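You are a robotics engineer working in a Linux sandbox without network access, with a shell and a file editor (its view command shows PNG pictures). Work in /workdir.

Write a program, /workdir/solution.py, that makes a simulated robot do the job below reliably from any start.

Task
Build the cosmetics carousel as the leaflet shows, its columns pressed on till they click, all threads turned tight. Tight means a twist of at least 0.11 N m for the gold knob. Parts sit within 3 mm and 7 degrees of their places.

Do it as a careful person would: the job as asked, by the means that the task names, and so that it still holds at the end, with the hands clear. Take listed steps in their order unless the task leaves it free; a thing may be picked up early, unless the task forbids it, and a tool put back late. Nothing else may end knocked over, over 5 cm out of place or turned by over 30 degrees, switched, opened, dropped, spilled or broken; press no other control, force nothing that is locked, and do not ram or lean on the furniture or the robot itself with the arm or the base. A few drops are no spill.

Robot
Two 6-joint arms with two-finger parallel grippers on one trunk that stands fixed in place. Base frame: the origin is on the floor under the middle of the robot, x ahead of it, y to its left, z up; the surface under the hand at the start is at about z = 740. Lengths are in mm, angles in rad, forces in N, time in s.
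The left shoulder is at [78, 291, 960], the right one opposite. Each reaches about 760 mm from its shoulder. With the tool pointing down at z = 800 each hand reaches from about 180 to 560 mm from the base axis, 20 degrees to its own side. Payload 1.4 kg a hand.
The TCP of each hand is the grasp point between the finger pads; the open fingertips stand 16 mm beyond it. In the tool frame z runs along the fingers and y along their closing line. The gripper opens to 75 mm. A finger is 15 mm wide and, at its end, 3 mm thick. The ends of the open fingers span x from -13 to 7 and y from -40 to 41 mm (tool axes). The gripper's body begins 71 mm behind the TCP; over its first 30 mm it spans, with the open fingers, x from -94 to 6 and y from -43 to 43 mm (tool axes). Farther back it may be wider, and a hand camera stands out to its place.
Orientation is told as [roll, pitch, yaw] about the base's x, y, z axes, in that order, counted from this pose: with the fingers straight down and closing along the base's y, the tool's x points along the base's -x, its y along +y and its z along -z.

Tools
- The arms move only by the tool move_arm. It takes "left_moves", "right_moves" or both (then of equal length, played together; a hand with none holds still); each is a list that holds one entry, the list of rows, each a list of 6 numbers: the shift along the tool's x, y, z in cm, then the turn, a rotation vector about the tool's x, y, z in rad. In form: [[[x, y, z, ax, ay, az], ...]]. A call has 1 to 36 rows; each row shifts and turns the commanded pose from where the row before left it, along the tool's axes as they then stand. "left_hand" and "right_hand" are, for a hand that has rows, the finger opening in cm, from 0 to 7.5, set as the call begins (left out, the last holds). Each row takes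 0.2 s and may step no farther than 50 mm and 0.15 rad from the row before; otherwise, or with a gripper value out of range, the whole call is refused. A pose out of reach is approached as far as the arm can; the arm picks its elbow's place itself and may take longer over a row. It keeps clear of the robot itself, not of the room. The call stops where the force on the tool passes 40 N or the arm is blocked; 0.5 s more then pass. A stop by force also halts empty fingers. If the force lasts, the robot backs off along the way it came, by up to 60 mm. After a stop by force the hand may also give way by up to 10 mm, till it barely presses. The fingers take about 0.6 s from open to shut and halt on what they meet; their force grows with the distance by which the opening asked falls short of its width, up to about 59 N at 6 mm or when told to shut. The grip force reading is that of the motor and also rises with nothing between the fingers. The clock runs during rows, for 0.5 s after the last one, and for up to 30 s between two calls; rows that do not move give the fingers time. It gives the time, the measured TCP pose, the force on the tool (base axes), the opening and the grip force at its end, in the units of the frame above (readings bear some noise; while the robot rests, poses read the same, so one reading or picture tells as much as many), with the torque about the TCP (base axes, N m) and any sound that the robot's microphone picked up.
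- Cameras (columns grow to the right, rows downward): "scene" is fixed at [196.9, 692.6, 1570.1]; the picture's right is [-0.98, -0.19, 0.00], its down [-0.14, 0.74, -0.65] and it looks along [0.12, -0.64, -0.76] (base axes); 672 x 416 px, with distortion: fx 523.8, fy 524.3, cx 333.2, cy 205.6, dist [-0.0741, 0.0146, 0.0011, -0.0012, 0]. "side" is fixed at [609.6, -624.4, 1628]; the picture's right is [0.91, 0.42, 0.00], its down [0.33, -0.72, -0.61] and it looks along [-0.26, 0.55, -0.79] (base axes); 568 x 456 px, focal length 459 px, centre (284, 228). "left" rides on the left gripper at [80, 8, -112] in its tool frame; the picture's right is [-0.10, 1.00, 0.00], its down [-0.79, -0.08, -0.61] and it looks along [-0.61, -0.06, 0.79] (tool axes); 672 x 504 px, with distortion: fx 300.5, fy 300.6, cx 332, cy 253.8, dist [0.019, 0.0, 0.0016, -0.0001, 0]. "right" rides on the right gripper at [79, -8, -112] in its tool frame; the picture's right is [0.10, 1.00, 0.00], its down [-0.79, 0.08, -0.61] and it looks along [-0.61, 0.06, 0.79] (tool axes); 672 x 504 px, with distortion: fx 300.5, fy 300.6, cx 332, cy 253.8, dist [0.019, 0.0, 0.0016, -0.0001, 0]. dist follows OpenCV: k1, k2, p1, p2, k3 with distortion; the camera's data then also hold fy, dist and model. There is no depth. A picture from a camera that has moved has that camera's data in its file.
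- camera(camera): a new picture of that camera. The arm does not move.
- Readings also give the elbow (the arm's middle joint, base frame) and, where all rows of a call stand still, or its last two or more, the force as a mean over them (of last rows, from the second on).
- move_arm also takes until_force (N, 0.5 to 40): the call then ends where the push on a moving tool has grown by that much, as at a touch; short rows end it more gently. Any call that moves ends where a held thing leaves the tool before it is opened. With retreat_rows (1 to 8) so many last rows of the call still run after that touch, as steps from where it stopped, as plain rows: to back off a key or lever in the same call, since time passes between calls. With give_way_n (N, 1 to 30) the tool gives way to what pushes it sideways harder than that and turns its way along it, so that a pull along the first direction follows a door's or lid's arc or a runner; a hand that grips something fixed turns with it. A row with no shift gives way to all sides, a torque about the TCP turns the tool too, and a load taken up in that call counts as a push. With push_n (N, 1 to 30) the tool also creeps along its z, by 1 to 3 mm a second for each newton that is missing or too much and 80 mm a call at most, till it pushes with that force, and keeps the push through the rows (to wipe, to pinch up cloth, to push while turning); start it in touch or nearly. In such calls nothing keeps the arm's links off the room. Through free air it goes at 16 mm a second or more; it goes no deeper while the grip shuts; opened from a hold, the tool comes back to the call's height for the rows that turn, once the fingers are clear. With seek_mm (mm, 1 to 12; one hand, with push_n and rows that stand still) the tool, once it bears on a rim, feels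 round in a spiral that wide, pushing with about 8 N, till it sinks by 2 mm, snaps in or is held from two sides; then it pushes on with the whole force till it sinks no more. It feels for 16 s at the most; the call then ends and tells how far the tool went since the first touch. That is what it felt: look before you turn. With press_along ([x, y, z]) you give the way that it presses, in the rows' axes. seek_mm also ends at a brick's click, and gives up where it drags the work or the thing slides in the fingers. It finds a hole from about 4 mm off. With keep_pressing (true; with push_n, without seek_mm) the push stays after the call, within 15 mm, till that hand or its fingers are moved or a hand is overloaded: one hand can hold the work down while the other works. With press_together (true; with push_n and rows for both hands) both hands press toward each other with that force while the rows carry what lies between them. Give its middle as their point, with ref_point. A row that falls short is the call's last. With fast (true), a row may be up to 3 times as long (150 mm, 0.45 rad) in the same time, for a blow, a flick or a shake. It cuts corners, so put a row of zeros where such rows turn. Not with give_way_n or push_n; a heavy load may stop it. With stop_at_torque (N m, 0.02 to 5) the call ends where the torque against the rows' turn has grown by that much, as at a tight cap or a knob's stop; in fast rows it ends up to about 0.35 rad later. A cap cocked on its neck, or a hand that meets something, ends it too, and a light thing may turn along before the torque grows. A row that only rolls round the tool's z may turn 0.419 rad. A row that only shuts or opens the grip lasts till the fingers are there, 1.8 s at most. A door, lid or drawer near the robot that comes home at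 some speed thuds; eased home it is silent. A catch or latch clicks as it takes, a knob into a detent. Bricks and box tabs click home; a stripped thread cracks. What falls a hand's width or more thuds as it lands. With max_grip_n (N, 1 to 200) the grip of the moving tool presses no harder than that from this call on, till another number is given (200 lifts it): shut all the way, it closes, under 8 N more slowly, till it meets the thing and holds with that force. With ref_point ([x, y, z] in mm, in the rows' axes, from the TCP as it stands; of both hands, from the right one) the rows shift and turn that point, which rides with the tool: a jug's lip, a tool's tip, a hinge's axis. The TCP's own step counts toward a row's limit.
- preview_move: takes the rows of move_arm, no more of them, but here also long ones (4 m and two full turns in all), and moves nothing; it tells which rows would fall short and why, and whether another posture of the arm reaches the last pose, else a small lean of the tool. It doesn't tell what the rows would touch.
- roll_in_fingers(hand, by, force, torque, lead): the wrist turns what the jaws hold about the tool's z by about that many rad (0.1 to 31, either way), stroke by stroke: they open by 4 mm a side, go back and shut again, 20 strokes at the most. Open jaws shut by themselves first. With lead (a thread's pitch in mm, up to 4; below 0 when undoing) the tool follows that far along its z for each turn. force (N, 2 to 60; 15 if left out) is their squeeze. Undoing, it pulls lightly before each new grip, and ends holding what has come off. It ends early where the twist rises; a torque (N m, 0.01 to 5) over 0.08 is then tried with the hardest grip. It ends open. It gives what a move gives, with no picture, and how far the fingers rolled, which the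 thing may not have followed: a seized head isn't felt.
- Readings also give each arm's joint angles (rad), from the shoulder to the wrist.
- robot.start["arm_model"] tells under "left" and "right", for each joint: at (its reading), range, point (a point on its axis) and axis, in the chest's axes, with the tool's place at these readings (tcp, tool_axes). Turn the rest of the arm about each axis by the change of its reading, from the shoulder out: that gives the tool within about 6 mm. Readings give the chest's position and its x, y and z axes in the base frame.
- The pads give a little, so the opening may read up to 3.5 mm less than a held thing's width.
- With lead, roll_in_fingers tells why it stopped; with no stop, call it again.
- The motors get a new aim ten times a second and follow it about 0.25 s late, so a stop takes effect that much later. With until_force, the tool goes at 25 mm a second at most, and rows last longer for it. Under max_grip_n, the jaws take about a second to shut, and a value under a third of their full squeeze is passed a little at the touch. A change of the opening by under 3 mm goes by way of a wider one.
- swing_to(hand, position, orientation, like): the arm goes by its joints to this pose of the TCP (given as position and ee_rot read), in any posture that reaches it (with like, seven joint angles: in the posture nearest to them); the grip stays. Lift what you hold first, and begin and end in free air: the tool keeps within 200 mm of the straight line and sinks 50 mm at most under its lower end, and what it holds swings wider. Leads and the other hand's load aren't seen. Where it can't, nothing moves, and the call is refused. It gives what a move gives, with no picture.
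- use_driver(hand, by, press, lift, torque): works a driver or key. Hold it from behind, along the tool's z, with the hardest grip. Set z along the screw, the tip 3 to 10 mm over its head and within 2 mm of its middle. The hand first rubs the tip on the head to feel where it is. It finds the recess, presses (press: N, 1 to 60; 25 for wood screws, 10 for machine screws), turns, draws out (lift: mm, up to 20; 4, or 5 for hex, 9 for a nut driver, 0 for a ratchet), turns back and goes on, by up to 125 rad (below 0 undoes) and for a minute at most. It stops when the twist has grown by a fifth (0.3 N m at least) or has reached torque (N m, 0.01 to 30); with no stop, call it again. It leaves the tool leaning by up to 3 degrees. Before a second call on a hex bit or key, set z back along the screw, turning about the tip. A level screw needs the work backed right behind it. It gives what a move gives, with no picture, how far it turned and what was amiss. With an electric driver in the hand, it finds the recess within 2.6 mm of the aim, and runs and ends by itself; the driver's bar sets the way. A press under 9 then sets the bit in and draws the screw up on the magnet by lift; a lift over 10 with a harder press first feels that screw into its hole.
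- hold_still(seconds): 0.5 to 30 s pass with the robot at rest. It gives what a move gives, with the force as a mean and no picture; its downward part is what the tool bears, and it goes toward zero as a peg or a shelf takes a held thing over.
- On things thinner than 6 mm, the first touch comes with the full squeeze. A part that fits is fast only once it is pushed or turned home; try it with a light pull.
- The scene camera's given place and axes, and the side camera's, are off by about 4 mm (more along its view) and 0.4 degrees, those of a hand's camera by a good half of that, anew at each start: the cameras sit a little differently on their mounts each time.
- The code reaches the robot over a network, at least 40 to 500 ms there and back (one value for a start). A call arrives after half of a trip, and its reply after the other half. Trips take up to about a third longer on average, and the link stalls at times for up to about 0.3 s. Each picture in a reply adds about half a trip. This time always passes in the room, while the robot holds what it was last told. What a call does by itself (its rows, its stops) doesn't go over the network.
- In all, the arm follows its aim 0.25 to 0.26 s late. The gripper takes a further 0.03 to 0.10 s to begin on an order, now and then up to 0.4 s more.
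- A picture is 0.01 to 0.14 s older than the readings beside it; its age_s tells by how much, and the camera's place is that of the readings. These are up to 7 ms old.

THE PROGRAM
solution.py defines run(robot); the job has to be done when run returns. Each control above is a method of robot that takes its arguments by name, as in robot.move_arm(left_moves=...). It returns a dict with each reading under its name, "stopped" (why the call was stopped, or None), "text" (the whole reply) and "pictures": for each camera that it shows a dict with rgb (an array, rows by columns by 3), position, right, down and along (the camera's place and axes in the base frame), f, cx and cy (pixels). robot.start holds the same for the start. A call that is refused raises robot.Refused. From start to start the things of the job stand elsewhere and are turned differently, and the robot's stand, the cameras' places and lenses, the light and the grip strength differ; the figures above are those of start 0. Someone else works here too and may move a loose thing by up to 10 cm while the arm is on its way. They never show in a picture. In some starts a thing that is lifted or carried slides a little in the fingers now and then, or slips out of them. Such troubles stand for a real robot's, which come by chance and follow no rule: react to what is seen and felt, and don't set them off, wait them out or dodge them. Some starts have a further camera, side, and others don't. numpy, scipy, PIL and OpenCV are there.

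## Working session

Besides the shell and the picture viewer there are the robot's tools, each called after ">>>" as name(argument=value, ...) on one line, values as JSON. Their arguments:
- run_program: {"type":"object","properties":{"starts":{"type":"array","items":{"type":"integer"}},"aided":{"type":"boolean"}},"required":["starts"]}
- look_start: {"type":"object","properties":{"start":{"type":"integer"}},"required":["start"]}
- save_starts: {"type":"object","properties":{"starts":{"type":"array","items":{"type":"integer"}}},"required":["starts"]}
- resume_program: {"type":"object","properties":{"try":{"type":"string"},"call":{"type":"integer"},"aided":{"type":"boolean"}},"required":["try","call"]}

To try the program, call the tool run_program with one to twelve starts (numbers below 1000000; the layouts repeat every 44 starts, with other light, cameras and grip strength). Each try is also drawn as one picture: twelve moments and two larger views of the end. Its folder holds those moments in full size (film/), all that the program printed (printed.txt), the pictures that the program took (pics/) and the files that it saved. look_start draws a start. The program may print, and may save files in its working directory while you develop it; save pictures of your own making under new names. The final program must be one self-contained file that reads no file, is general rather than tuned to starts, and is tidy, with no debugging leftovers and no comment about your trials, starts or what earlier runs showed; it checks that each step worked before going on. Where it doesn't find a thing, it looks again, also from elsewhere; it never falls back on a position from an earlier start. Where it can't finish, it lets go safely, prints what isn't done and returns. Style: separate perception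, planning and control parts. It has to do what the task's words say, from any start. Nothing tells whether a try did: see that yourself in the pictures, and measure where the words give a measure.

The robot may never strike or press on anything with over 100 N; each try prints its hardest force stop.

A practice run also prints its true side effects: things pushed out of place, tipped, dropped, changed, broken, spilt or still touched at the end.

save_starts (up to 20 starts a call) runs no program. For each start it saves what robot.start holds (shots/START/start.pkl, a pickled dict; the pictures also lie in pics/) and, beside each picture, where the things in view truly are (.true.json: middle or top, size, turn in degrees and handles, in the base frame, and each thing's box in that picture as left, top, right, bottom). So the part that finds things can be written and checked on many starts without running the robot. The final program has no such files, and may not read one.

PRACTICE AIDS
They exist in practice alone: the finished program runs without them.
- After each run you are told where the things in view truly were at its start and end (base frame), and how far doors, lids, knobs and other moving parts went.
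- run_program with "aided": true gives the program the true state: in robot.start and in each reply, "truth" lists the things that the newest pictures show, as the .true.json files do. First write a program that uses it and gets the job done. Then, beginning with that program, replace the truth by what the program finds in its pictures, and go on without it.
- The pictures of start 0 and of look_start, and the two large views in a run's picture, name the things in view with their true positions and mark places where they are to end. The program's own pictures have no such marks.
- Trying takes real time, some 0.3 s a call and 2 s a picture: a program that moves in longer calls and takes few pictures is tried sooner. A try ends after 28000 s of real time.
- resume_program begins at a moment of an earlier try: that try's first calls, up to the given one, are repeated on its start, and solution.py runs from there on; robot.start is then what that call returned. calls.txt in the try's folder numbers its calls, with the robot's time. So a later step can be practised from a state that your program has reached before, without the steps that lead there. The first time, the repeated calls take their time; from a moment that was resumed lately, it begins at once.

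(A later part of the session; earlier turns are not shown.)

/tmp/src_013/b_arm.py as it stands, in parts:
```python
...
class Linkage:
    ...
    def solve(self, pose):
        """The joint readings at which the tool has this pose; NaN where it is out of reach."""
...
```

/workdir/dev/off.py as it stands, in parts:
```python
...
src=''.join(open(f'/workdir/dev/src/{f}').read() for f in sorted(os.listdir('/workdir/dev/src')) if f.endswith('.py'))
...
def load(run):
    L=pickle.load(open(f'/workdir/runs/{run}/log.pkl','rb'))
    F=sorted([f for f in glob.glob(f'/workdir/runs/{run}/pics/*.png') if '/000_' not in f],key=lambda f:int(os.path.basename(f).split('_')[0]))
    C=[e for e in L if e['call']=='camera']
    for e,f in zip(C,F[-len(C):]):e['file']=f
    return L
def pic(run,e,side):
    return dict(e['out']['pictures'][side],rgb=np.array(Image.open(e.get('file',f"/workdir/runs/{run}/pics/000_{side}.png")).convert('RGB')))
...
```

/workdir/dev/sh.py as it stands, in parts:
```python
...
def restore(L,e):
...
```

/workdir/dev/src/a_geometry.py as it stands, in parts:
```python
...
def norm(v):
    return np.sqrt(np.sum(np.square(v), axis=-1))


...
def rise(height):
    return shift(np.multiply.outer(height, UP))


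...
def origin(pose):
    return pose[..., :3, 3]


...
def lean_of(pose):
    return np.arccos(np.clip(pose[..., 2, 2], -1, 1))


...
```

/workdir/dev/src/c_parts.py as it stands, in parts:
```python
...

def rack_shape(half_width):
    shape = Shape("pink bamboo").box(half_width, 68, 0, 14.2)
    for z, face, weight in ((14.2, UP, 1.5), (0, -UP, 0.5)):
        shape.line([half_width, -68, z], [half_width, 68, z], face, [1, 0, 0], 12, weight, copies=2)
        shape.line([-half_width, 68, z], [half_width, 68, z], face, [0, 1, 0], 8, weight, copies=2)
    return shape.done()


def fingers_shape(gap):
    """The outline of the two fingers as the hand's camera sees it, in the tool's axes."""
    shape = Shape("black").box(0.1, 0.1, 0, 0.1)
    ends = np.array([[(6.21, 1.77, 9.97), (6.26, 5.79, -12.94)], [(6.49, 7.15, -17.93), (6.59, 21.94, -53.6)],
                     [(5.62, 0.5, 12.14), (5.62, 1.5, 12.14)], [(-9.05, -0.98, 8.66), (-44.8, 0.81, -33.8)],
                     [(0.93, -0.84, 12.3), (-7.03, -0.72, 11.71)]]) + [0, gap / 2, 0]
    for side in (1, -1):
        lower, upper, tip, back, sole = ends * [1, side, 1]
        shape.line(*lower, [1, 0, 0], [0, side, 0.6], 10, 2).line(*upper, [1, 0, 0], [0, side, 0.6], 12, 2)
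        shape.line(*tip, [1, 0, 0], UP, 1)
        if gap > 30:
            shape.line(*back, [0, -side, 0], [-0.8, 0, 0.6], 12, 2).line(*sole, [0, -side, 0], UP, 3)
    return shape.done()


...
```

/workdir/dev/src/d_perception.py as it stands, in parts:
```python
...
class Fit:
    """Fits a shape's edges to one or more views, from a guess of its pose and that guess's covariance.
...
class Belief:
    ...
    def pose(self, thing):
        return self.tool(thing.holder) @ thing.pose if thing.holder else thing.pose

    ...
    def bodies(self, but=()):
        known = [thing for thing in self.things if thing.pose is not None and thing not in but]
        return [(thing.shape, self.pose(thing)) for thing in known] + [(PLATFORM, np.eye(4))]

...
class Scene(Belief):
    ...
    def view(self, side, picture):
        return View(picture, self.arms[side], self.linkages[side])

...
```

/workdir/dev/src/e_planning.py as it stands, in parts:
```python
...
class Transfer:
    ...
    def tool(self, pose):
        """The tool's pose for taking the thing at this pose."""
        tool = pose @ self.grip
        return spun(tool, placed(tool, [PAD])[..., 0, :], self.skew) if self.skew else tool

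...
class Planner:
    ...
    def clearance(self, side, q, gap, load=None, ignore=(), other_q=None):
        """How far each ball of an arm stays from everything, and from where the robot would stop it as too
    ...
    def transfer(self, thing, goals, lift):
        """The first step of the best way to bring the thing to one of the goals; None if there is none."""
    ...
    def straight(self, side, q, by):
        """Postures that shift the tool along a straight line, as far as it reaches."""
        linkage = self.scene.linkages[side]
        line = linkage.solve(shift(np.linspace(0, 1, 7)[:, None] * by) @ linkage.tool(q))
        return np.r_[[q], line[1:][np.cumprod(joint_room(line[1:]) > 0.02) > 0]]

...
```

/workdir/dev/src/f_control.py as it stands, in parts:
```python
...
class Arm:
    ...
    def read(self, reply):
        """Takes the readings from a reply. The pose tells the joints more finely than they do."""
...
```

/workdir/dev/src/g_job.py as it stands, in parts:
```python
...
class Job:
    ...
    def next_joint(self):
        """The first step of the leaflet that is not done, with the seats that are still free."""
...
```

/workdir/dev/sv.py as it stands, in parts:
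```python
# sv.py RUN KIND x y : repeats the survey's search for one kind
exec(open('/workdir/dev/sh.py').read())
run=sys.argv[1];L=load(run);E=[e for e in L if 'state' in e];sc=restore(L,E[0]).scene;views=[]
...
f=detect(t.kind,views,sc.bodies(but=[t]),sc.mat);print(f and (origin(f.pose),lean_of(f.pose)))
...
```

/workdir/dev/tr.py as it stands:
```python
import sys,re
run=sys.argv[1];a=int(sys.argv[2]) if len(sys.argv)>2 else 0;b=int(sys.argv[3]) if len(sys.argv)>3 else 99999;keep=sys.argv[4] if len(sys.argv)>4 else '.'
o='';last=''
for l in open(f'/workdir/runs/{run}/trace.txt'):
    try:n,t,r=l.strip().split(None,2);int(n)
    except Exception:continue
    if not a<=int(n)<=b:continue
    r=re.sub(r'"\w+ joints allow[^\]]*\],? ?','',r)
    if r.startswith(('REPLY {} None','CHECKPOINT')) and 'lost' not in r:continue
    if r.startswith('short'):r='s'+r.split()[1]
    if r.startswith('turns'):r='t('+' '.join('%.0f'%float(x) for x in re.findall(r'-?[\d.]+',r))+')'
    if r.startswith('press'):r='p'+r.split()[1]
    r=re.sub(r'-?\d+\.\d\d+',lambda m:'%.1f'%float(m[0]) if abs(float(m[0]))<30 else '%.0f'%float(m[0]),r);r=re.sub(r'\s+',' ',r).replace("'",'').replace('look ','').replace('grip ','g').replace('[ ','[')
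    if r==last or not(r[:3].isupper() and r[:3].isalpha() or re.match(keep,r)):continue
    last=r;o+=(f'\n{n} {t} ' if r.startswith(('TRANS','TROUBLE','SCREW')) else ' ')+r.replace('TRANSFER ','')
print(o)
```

```bash
cd /workdir && python - <<'E'
exec(open('/workdir/dev/off.py').read())
import re
for s in (44,45,46,48,50,52,53):
    L=pickle.load(open(f'/workdir/runs/015_start{s}/log.pkl','rb'));tot=0;o=''
    for i,e in enumerate(L):
        if e['kw'].get('max_grip_n')==14:
            sd='left' if 'left_hand' in e['kw'] else 'right';n=L[i+1]
            R=[Rotation.from_euler('xyz',x['out'][sd+'_ee_rot']) for x in (e,n)];a=-(R[1]*R[0].inv()).as_rotvec()[2]
            if a<0:o+='back %.1f '%a;continue
            tot+=a
            if tot>35 :o+=' %.1f:g%.1f/t%.0f'%(tot,n['out'][sd+'_finger_gap'],100*n['out'][sd+'_wrist_torque'][2])
            if n['out']['stopped']:break
    print(s,o)
E
python dev/sh.py raw 015_start44 600,336,230,130 607,336,230,130 015_start52 790
```

```text
44 back -1.1  35.2:g26.6/t-1 37.4:g26.7/t0 39.6:g21.8/t4 41.5:g0.1/t-4
45 back -0.9  36.0:g27.1/t4 38.0:g26.7/t7 40.0:g0.3/t3
46 back -1.1  35.1:g26.5/t7 37.3:g26.7/t4 39.5:g0.1/t-2
48 back -1.1  35.2:g26.7/t6 37.4:g26.5/t4 39.6:g20.9/t-2 41.1:g3.0/t-5
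50 back -1.0  36.0:g26.2/t-1 38.0:g26.7/t6 39.9:g0.1/t0
52 back -1.2  35.9:g26.6/t5 38.3:g26.2/t10 40.2:g0.1/t-5
53 back -1.1  35.1:g26.7/t-2 37.3:g26.7/t0 39.5:g22.3/t3 41.3:g0.3/t0
```

View /workdir/dev/m.png

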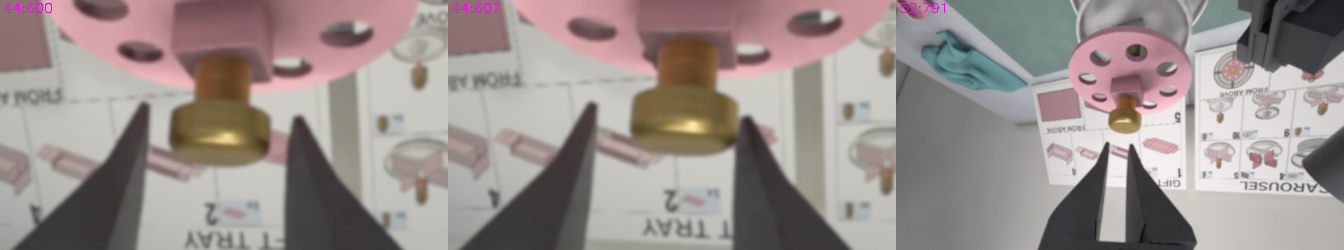

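```bash
cd /workdir && cat > dev/ft.py <<'E'
# ft.py RUN [k] [before] [after]: the trace round the k-th trouble
import sys,subprocess,re
run=sys.argv[1];k,b,a=(list(map(int,sys.argv[2:]))+[0,14,8][len(sys.argv)-2:])
n=[int(l.split()[0]) for l in open(f'/workdir/runs/{run}/trace.txt') if 'TROUBLE' in l][k]
print('==',run,subprocess.run(['python','/workdir/dev/tr.py',run,str(n-b),str(n+a)],capture_output=True,text=True).stdout.rstrip())
E
python dev/ft.py 015_start47 0 14 14; python dev/ft.py 015_start49 0 40 8; python dev/ft.py 015_start65 0 16 3;  python dev/ft.py 015_start51 0 10 3
```

```text
== 015_start47  p4 g(17.0,) 17.1 r lt1:81/71 OK [-0.2 -0.2 0.6 0.1 -0.3 -0.2]
166 364s td7 [229. 53. 752.] l 4 tilt 8 l lt1:83/52 t(59 -17 -41 -6) g(0, 200) 0.2 l lt1:80/56 td7*:64/57
174 378s TROUBLE the tall divider has slipped g(14.2,) 13.9 l lt1:80/59 td7!:58/85 l lt1:78/41
181 387s td7 [235. 44. 788.] l 4 tilt 16 l lt1:74/60 td7!:42/100
184 391s TROUBLE the tall divider is not where it was l lt1:78/41
187 395s td7 [235. 44. 787.] l 4 tilt 17
== 015_start49  t(9 -3 6 2) l lt1:79/49 td8*:95/47 t(9 -3 1 -1) t(9 1 1 -1) s0.5 p4 g(17.0,) 17.0 l lt1:68/53 OK [0.1 1.2 -0.3 -0.6 0.5 1.4]
172 373s lc16 [439. -335. 717.] r 22 tilt 30 r lt1!:0/3 t(-0 -1 -2 0) g(0, 200) 21.0 r lt1!:0/0 lc16*:67/54 r lt1:71/41 lc16*:76/56 t(9 0 -14 1) t(9 -0 1 1) s0.2 p8 p13 p18 p24 g(35.0,) 35.4 r lt1:79/48 lc16!:49/98 r lt1:84/28 lc16!:46/93 r lt1!:69/15 lc16!:56/62
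199 428s TROUBLE the long column does not sit in its place l lt1:83/67
204 441s lc16 [477. 33. 793.] l 22 tilt 21 l lt1:81/47
== 015_start65  s1.2 p4 g(17.1,) 16.8 r mt2:86/73 OK [0.1 -0.2 0.4 -1.3 0.1 0.6]
258 542s ld11 [291. -107. 752.] r 4 tilt 15 r mt2!:0/0 t(0 3 -4 -0) g(0, 200) 3.0 r mt2!:0/0 ld11*!:0/26 r mt2:80/83 ld11*!:0/26
269 566s TROUBLE the low divider has slipped
== 015_start51  t(11 0 5 -1) r bp3*:88/82 sc18!:0/0 t(11 0 4 -1) t(11 1 3 -0) s1.1 p8 g(37.2,) 37.2 r sc18!:0/0 OK [-0.2 0.2 1.1 0.6 -0.4 0.0]
391 815s gk19 [443. 81. 748.] r 27 tilt 23
391 815s TROUBLE the right arm finds no free way
391 815s gk19 [443. 81. 748.] r 27 tilt 23
391 815s TROUBLE the right arm finds no free way
391 815s gk19 [443. 81. 748.] r 27 tilt 23
391 815s TROUBLE the right arm finds no free way
391 815s gk19 [443. 81. 748.] r 27 tilt 23
391 815s TROUBLE the right arm finds no free way
391 815s gk19 [443. 81. 748.] r 27 tilt 23
391 815s TROUBLE the right arm finds no free way
391 815s gk19 [443. 81. 748.] r 27 tilt 23
391 815s TROUBLE the right arm finds no free way
391 815s gk19 [443. 81. 748.] r 27 tilt 23
391 815s TROUBLE the right arm finds no free way
391 815s TROUBLE the gold knob is not in its place
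```

```bash
cd /workdir && python dev/sh.py 015_start47 167 173 015_start49 173 180 015_start65 264 268
```

```text
(no output)
```

View /workdir/dev/m.png

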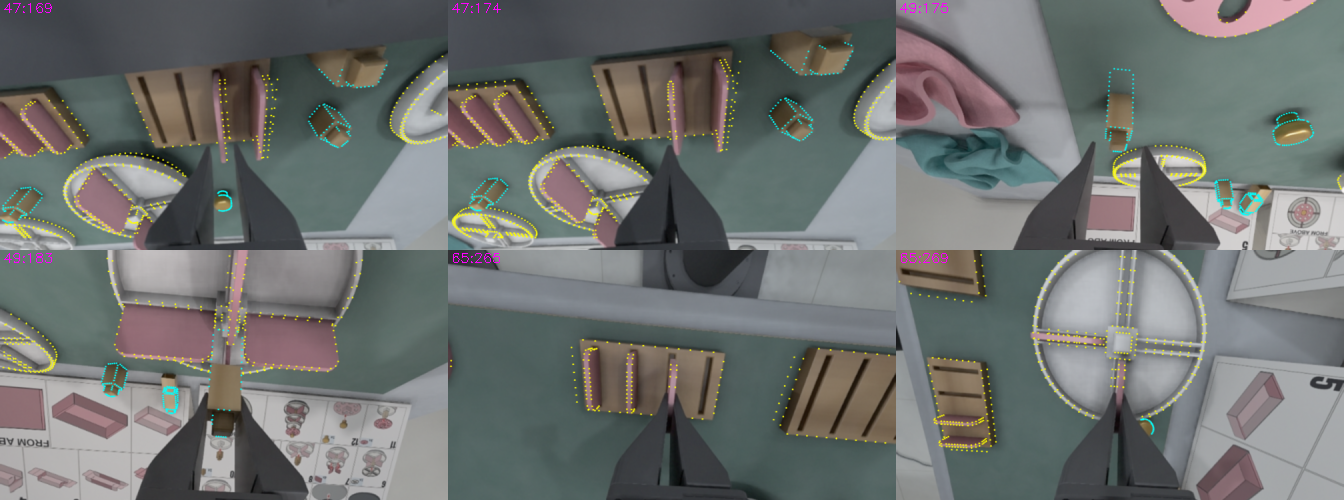

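```bash
cd /workdir && python dev/rp.py 015_start47 108 170 v | cut -c1-330; python dev/sh.py big 015_start47 167,330,160,150 015_start65 259,330,160,150
```

```text
118 ro4:79!>63(2) lt1:85(2) ro9:78(1) td5:95(2) td6:85(2) td7:91(2) td8:83(2) lc16:89(2) ld13:84(1) ld12:87(1) ld11:82(1) sc17:91(1)
122 ro4:70(1) lt1:83(1) ro9:82(1) td5*:81(3) td6:86(2) td7:93(1) td8:87(1) ld13:86(1) ld12:88(1) ld11:85(1) sc17:92(1)
125 lt1:88(2) ro9:62(1) ro4:87(1) td5*:79(1) td6:95(2) td7:99(1) mt2:82(1) ld13:0!(0) sc18:80(1)
131 lt1:86!>86(1) ro9:72(1) ro4:88(1) td5*:74(1) td6:95(1) td7:99(1) mt2:82(1) ld13:0!(0) sc18:83(1)
140 lt1:86(5) ro9:98(1) ro4:70!>83(1) td5:98(7) td6:95(1) mt2:82(1) td7:96(1) td8:93(1) ld13:95(1) sc18:86(1)
143 ro4:91!(2) lt1:82(2) ro9:94(1) td6:100(2) td7:93(1) td8:95(1) lc16:90(2) td5:92(3) st14:85(1) ld13:90(1) ld12:89(1) sc17:85(1)
149 ro4:52(2) lt1:75(1) ro9:98(1) td6*:82(3) td7:99(1) td8:99(1) td5:92(1) ld13:90(1) ld12:97(1) sc17:91(1)
152 lt1:86(3) td6*:85(1) gk19:79(1)
157 lt1:87(1) td6*:86(1) gk19:75(1)
164 lt1:82(7) td5:83(2) td6:65(6) gk19:78(1)
169 ro4:68!>43!>43!>54!(2) lt1:82(2) ro9:95(1) td7:77(1) td8:95(1) lc16:88(2) st14:95(1) td5:90(1) sc17:87(1) ld13:87(1) ld12:98(1)
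015_start47 12 looks 94 first, final, support [0.926, 0.957, 0.843] 0.1s {'ro': 4, 'ld': 2, 'lt': 1}
   
```

View /workdir/dev/m.png

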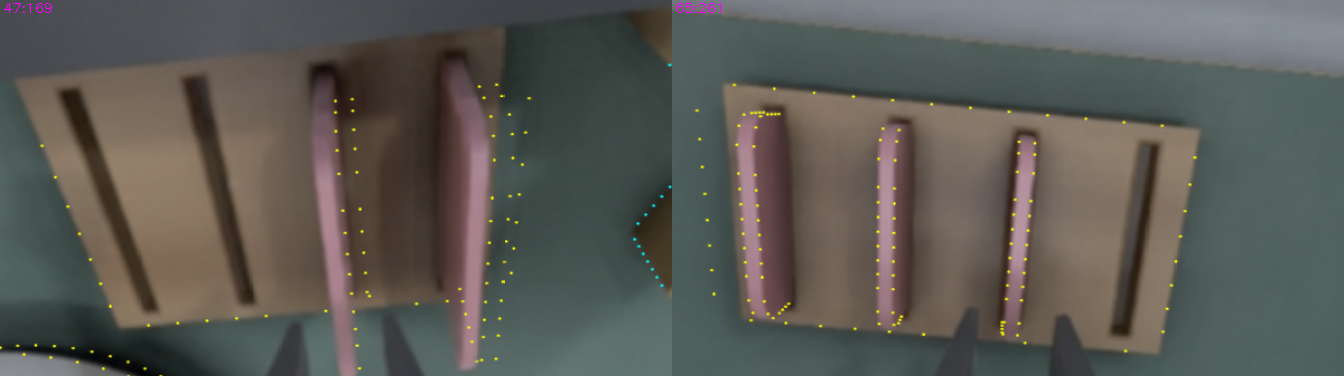

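```bash
cd /workdir && cat dev/sv.py; python - <<'E'
import sys;sys.argv=['x']
exec(open('/workdir/dev/sh.py').read())
for s in (49,54):
    L=load(f'015_start{s}');ck=pickle.load(open(f'runs/015_start{s}/ck30.pkl','rb'))
    print(s,[(origin(t[0]).round(),round(lean_of(t[0]),1)) if t[0] is not None else None for t in ck['things'][16:]])
import inspect
txt=src[src.index('def rack_shape'):src.index('def fingers_shape')]
R={}
for s in (44,47,50,65):
    run=f'015_start{s}';L=load(run)
    for e in [e for e in L if 'state' in e][8:60:3]:
        sc=restore(L,e).scene;v=sc.view(e['side'],pic(run,e,e['side']))
        for i,w in((4,42.6),(9,32.6)):
            t=sc.things[i]
            if norm(origin(t.pose)-v.eye)>280:continue
            for h in (64,65,66,67,68):
                exec(txt.replace('68',str(h)));f=Fit(rack_shape(w),t.pose,np.diag([1,3,.5,.003,.003,.01])**2,[v],sc.bodies(but=[t]))
                if f.shown>.6:R.setdefault((i,h),[]).append(f.support)
print({k:(len(v),round(np.mean(v),2)) for k,v in R.items()})
E
```

```text
# sv.py RUN KIND x y : repeats the survey's search for one kind
exec(open('/workdir/dev/sh.py').read())
run=sys.argv[1];L=load(run);E=[e for e in L if 'state' in e];sc=restore(L,E[0]).scene;views=[]
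for e in L:
    if e['call']=='camera' and e['n']<E[0]['n']:
        vars(sc.arms[e['side']]).update(q=e['q'],slack=e['slack'],gap=e['gap']);views.append(sc.view(e['side'],pic(run,e,e['side'])))
t=[t for t in sc.things if t.kind is eval(sys.argv[2])][-1];_b=blobs
def blobs(*a):
    for s in _b(*a):print('blob',s);yield s
t.pose=None;sc.measure([t for t in sc.things if not t.lost],views,2)
_F=Fit.__init__
def fi(s,*a):_F(s,*a);print('%.0f/%.0f'%(s.support*100,s.shown*100),end=' ')
Fit.__init__=fi
f=detect(t.kind,views,sc.bodies(but=[t]),sc.mat);print(f and (origin(f.pose),lean_of(f.pose)))
c=np.r_[[*map(float,sys.argv[3:5])],760] if len(sys.argv)>3 else origin(f.pose);ims=[]
for v in views:
    u=v.project(c).astype(int)
    if 0<u[0]<672 and 0<u[1]<362:ims.append(cv2.getRectSubPix(draw(v,[(t.shape,f.pose)] if f else [],3),(180,180),(3.*u[0],3.*u[1])))
sheet(ims,min(7,len(ims)))
49 [(array([ 438., -335.,  717.]), np.float64(0.0)), (array([ 641., -131.,  748.]), np.float64(0.0)), (array([674., -50., 765.]), np.float64(1.1)), (array([ 447., -170.,  748.]), np.float64(0.0))]
54 [(array([ 452., -326.,  718.]), np.float64(0.0)), (array([467., -77., 748.]), np.float64(0.0)), (array([ 595., -325.,  749.]), np.float64(1.0)), (array([393., -98., 748.]), np.float64(0.0))]
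{(4, 64): (10, np.float64(0.96)), (4, 65): (10, np.float64(0.88)), (4, 66): (10, np.float64(0.86)), (4, 67): (10, np.float64(0.87)), (4, 68): (10, np.float64(0.84)), (9, 64): (6, np.float64(0.99)), (9, 65): (6, np.float64(0.83)), (9, 66): (6, np.float64(0.85)), (9, 67): (6, np.float64(0.86)), (9, 68): (6, np.float64(0.83))}
```

```bash
cd /workdir && python dev/ft.py 015_start50 0 45 0 | cut -c1-900; python dev/ft.py 015_start52 0 45 0 | cut -c1-900; python - <<'E'
import sys;sys.argv=['x']
exec(open('/workdir/dev/sh.py').read())
L=load('015_start51');job=restore(L,[e for e in L if 'state' in e][-1]);sc=job.scene;pl=job.planner;k=sc.things[-1]
j=job.next_joint();tr=pl.transfer(k,j.base.pose@j.seats,18.5);q=sc.linkages['right'].solve(tr.tool(k.pose)@rise(-45))
print(tr.side,q,sc.arms['right'].q,sc.arms['left'].q)
for by in ([0,0,100],[-100,0,0],[0,100,0]):
    c=pl.clearance('right',pl.straight('right',q,np.array(by,float)),40);print(c.min(1),c.argmin(1))
E
for s in 44 45 46 48 50 51 52 53; do echo $s $(grep -c turns runs/015_start$s/trace.txt) $(grep CHECKPOINT runs/015_start$s/trace.txt | awk '{printf "%s ", $2-p; p=$2+0}'); done
```

```text
== 015_start50  t(10 -1 0 0) s1.2 p8 g(26.9,) 27.0 r sc18!:0/0 OK [0.2 0.2 1.0 -0.2 0.2 0.2]
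404 755s sc17 [628. 69. 748.] l 22 tilt 45 l st14!:0/0 t(2 -2 4 -1) g(0, 200) 20.9 l st14!:0/0 sc17*:99/65 l st14:76/93 sc17*:98/70 t(-0 3 7 8) l st14:78/93 sc17*:99/70 t(-3 3 5 2) l st14:75/93 sc17*:98/70 t(2 1 -6 2) l st14:78/93 sc17*:99/70 t(1 -1 -5 2) l st14:75/94 sc17*:99/70 t(2 1 -12 3) l st14:77/93 sc17*:97/70 t(1 1 -1 4) l st14:76/94 sc17*:99/70 t(1 3 -9 6)
441 825s TROUBLE the short column cant be lined up
== 015_start52  s13.7 r lt1:82/45 td8*:81/41 t(13 -3 -12 -6) t(12 -1 -10 -4) r lt1:82/45 td8*:79/47 t(12 -2 -11 -5) t(12 -2 -7 -3) r lt1:83/45 td8*:79/50 t(11 -2 -10 -4) t(11 -2 -11 -3) r lt1:83/45 td8*:83/48 t(11 -2 -11 -4) t(10 -1 -12 2) r lt1:79/46 td8*:81/49 t(10 -0 -12 0) t(11 0 -11 -1) r lt1:79/45 td8*:76/50 t(10 0 -12 -2) t(10 -1 -12 -4) r lt1:81/45 td8*:78/50 t(10 -0 -12 -5) t(10 -0 -12 1)
247 454s TROUBLE the tall divider cant be lined up
right [0.84 0.91 1.13 0.73 0.21 0.6 ] [0.72 0.48 0.96 1.46 0.13 0.56] [ 0.5  -0.04  1.65  1.39 -0.   -0.  ]
[ 6.5  13.19 18.01 19.73 19.13 17.89 21.39] [62 62 27 27 11 27 27]
[ 6.5   0.55 -2.28 -1.67  1.85  6.29 12.84] [62 62 62 62 56 54 55]
[ 6.5  19.94 27.74 30.  ] [62 27 49  0]
44 90 61 62 48 40 35 55 42 37 40 45 39 44 49 60 45 49 86 49
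45 93 65 62 46 65 58 43 57 44 39 44 53 47 65 40 48 42 55 55
46 96 75 61 144 59 111 50 48 40 47 52 45 56 47 64 49 40 55 55
48 98 64 63 42 40 41 38 49 35 42 74 40 46 43 39 52 38 47 63
50 102 63 59 56 53 40 39 36 72 43 52 49 39 58 40 50 123 52 54
51 65 66 59 53 43 51 55 42 38 36 39 46 52 41 38 61 47 48
52 140 66 66 101 36 39 36 256 44 42 76 42 38 41 37 90 41 48 45
53 76 66 60 55 45 47 46 52 51 69 40 43 41 44 41 47 48 39 42
```

```bash
cd /workdir; ls; ls dev dev/src; wc -l dev/src/*.py; cat dev/src/a_geometry.py dev/src/b_arm.py
```

```text
dev
pics
runs
shots
solution.py
start0
dev:
ba.pkl
ba.py
base.py
c_parts_G.txt
cal1.pkl
cal1.py
cal2.pkl
cal2.py
cal3.py
cal4.py
cal5.py
cal6.py
cam.py
crops.py
e1.py
e2.py
e3.py
e4.py
e5.py
e6.py
e7.py
e8.py
ed.py
fa.py
fitkin.py
ft.py
hooks.py
kin.py
kp.py
ks.py
lay.py
lg.py
m.png
mock.py
mockall.sh
mont.py
off.py
pp.py
rp.py
sh.py
slab.pkl
slab.py
src
sur
sv.py
t1.py
t10.py
t11.py
t2.py
t3.py
t4.py
t5.py
t6.py
t7.py
t8.py
t9.py
top.py
tr.py
vis0.py
why.py
wrap.py

dev/src:
a_geometry.py
b_arm.py
c_parts.py
d_perception.py
e_planning.py
f_control.py
g_job.py
   127 dev/src/a_geometry.py
    96 dev/src/b_arm.py
   262 dev/src/c_parts.py
   632 dev/src/d_perception.py
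   395 dev/src/e_planning.py
   559 dev/src/f_control.py
   202 dev/src/g_job.py
  2273 total
"""Builds the cosmetics carousel with two soft arms and their hand cameras.

The file has these parts: geometry, the arms' model, the parts' model, perception, planning,
control, and the job itself. Lengths are in mm, angles in rad, forces in N. A pose is a 4 x 4
matrix; a twist is a shift and a rotation vector that move a pose about its own origin.
"""
import itertools
from collections import Counter
from contextlib import contextmanager, suppress
from dataclasses import dataclass, replace

import cv2
import numpy as np
from scipy.sparse.csgraph import dijkstra
from scipy.spatial.distance import cdist
from scipy.spatial.transform import Rotation

# ======================================================================================
# Geometry
# ======================================================================================

X, Y, Z = 0, 1, 2
UP = np.array([0.0, 0.0, 1.0])
QUARTER = np.pi / 2


def norm(v):
    return np.sqrt(np.sum(np.square(v), axis=-1))


def unit(v):
    return v / (norm(v)[..., None] + 1e-12)


def wrapped(angle, period=2 * np.pi):
    return (angle + period / 2) % period - period / 2


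def grid(*axes):
    """Every combination of the given values, as one flat array for each axis."""
    return [a.ravel() for a in np.meshgrid(*axes, indexing="ij")]


def turn(axis, angle):
    angle = np.asarray(angle, float)
    pose = np.tile(np.eye(4), angle.shape + (1, 1))
    i, j = (axis + 1) % 3, (axis + 2) % 3
    pose[..., i, i] = pose[..., j, j] = np.cos(angle)
    pose[..., j, i] = np.sin(angle)
    pose[..., i, j] = -pose[..., j, i]
    return pose


def shift(by):
    by = np.asarray(by, float)
    pose = np.tile(np.eye(4), by.shape[:-1] + (1, 1))
    pose[..., :3, 3] = by
    return pose


def rise(height):
    return shift(np.multiply.outer(height, UP))


def inverse(pose):
    return np.linalg.inv(pose)


def origin(pose):
    return pose[..., :3, 3]


def placed(pose, points):
    """Points of a body (n x 3) at its pose, or at each of several poses."""
    return np.asarray(points) @ np.swapaxes(pose[..., :3, :3], -1, -2) + pose[..., None, :3, 3]


def twisted(pose, twist):
    twist = np.array(twist, float)
    moved = shift(origin(pose) + twist[..., :3])
    moved[..., :3, :3] = Rotation.from_rotvec(twist[..., 3:]).as_matrix() @ pose[..., :3, :3]
    return moved


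def twist_between(start, end):
    rotation = end[..., :3, :3] @ np.swapaxes(start[..., :3, :3], -1, -2)
    return np.concatenate([origin(end) - origin(start),
                           Rotation.from_matrix(rotation).as_rotvec()], axis=-1)


def lever(centre, point):
    """Maps a body's twist about centre to the same motion told about point."""
    matrix = np.eye(6)
    matrix[:3, 3:] = np.cross(np.eye(3), point - centre).T
    return matrix


def axes_of(pose):
    """Maps a twist in the pose's own axes to the axes that the pose is given in."""
    return np.kron(np.eye(2), pose[:3, :3])


def yaw_of(pose):
    return np.arctan2(pose[..., 1, 0], pose[..., 0, 0])


def lean_of(pose):
    return np.arccos(np.clip(pose[..., 2, 2], -1, 1))


def spun(pose, centre, angle):
    """The pose turned about the upright line through centre."""
    return shift(centre) @ turn(Z, angle) @ shift(-centre) @ pose


def turned_like(pose, other, period):
    """The pose turned about its own z by whole periods, or freely if period is 0, to be like other."""
    relative = inverse(pose) @ other
    angle = np.arctan2(relative[1, 0] - relative[0, 1], relative[0, 0] + relative[1, 1])
    return pose @ turn(Z, np.round(angle / period) * period if period else angle)


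def pointing(heading, tilt):
    """A tool's turn: fingers down, then tilted toward the heading, with a level closing line."""
    return turn(Z, heading) @ turn(Y, np.pi - np.asarray(tilt))


# ======================================================================================
# The arms' model
# ======================================================================================

SIDES = {"left": 1, "right": -1}
OTHER = {"left": "right", "right": "left"}
JOINT_LOW = np.array([-2.0, -1.2, 0.34, -1.535, -1.535, -2.059])
JOINT_HIGH = np.array([2.0, 2.05, 2.9, 1.535, 1.535, 2.059])
ELBOW_OFFSET = 60.0
PAD = np.array([-0.5, 0, 9.5])  # the point between the fingertips that takes hold, in the tool's axes
STIFFNESS = np.array([80.0, 80.0, 80.0, 10.0, 10.0, 10.0])  # N m per rad

# The ways in which a real arm differs from its readings, and how large these tend to be.
BASE, ZERO, LINK, TOOL, SAG, PLAY, MOUNT, DRIFT = (
    slice(a, b) for a, b in itertools.pairwise([0, 6, 12, 15, 18, 24, 30, 36, 42]))
ERROR_MEAN = np.r_[0, 0, 0, 0, -0.014, 0, np.zeros(12), np.array([0, 0.8, 0.7, 6, 5.5, 0]) / 1e3,
                   np.array([1.2, 0.8, 0.8, 1.3, 1.2, 0.8]) / 1e3, np.zeros(12)]
ERROR_SPREAD = np.r_[11, 4, 4, 0.004, 0.007, 0, np.array([10, 10, 14, 40, 25, 50]) / 1e3,
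                     1.2, 1.2, 1.2, 2, 2, 3, np.array([0, 0.4, 0.4, 2, 3, 0]) / 1e3,
                     np.full(6, 0.8e-3), 2, 2, 3, np.full(3, 0.005),
                     np.array([1, 0.8, 0.8, 1.5, 1.5, 1.5]) / 1e3]


def gravity_load(q):
    """The torque that the arm's own weight puts on each joint, in N m."""
    fore = q[..., 1] + q[..., 2]
    pitch = fore + q[..., 3]
    load = np.zeros(np.shape(q))
    load[..., 4] = 0.65 * np.cos(pitch) * np.sin(q[..., 4])
    load[..., 3] = (1.06 + 0.65 * np.cos(q[..., 4])) * np.sin(pitch)
    load[..., 2] = load[..., 3] + 5.04 * np.sin(fore) - 1.23 * np.cos(fore)
    load[..., 1] = load[..., 2] + 8.54 * np.sin(q[..., 1])
    return load


def joint_room(q):
    """How far the joints stay from their limits; negative beyond them or out of reach."""
    return np.nan_to_num(np.minimum(q - JOINT_LOW, JOINT_HIGH - q).min(axis=-1), nan=-1.0)


class Linkage:
    """Where an arm's links are for given joint readings. Without errors: as the robot reads it."""

    def __init__(self, side, mount=np.eye(4), errors=np.zeros(len(ERROR_MEAN))):
        self.side, self.mount, self.errors = side, mount, errors
        self.base = twisted(shift([60, 300 * SIDES[side], 960]), errors[BASE])
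        self.upper, self.fore, self.wrist = np.array([264, 245, 74.3]) + errors[LINK]
        self.hand = np.array([44, 0, 166]) + errors[TOOL]

    def corrected(self, change):
        return Linkage(self.side, self.mount, self.errors + change)

    def bend(self, q):
        return self.errors[ZERO] + self.errors[DRIFT] + self.errors[SAG] * gravity_load(q)

    def frames(self, q, slack=0.0):
        """The poses of the six links and the tool. slack tells which way each gear last drove."""
        q = np.moveaxis(q + self.bend(q) - self.errors[PLAY] * slack, -1, 0)
        steps = [self.base @ turn(Z, q[0]), shift([20, 0, 0]) @ turn(Y, q[1]),
                 rise(self.upper) @ turn(Y, q[2]),
                 shift([-ELBOW_OFFSET, 0, self.fore]) @ turn(Y, q[3]),
                 rise(self.wrist) @ turn(X, q[4]), turn(Z, q[5]), shift(self.hand)]
        return list(itertools.accumulate(steps, np.matmul))

    def tool(self, q, slack=0.0):
        return self.frames(q, slack)[-1]

    def camera(self, q, slack=0.0):
        return self.tool(q, slack) @ twisted(self.mount, self.errors[MOUNT])

    def jacobian(self, q, point):
        """The twist of the tool about a point for a turn of each joint."""
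        columns = []
        for frame, axis in zip(self.frames(q), (Z, Y, Y, Y, X, Z)):
            columns.append(np.r_[np.cross(frame[:3, axis], point - origin(frame)), frame[:3, axis]])
        return np.transpose(columns)

    def solve(self, pose):
        """The joint readings at which the tool has this pose; NaN where it is out of reach."""
        wrist = inverse(self.base) @ pose @ shift(-self.hand)
        x, y, z = np.moveaxis(origin(wrist), -1, 0)
        azimuth = np.arctan2(y, x)
        m = turn(Z, -azimuth) @ wrist
        pitch = np.arctan2(m[..., 0, 2], m[..., 2, 2]) % (2 * np.pi)
        out, up = np.hypot(x, y) - 20 - self.wrist * np.sin(pitch), z - self.wrist * np.cos(pitch)
        fore = np.hypot(ELBOW_OFFSET, self.fore)
        cosine = (out ** 2 + up ** 2 - self.upper ** 2 - fore ** 2) / (2 * self.upper * fore)
        fold = np.arccos(np.where(np.abs(cosine) <= 1, cosine, np.nan))
        shoulder = np.arctan2(out, up) - np.arctan2(fore * np.sin(fold), self.upper + fore * cosine)
        elbow = fold + np.arctan2(ELBOW_OFFSET, self.fore)
        q = np.stack([azimuth, shoulder, elbow, pitch - shoulder - elbow,
                      -np.arcsin(np.clip(m[..., 1, 2], -1, 1)),
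                      np.arctan2(m[..., 1, 0], m[..., 1, 1])], axis=-1)
        return q - self.bend(q - self.bend(q))
```

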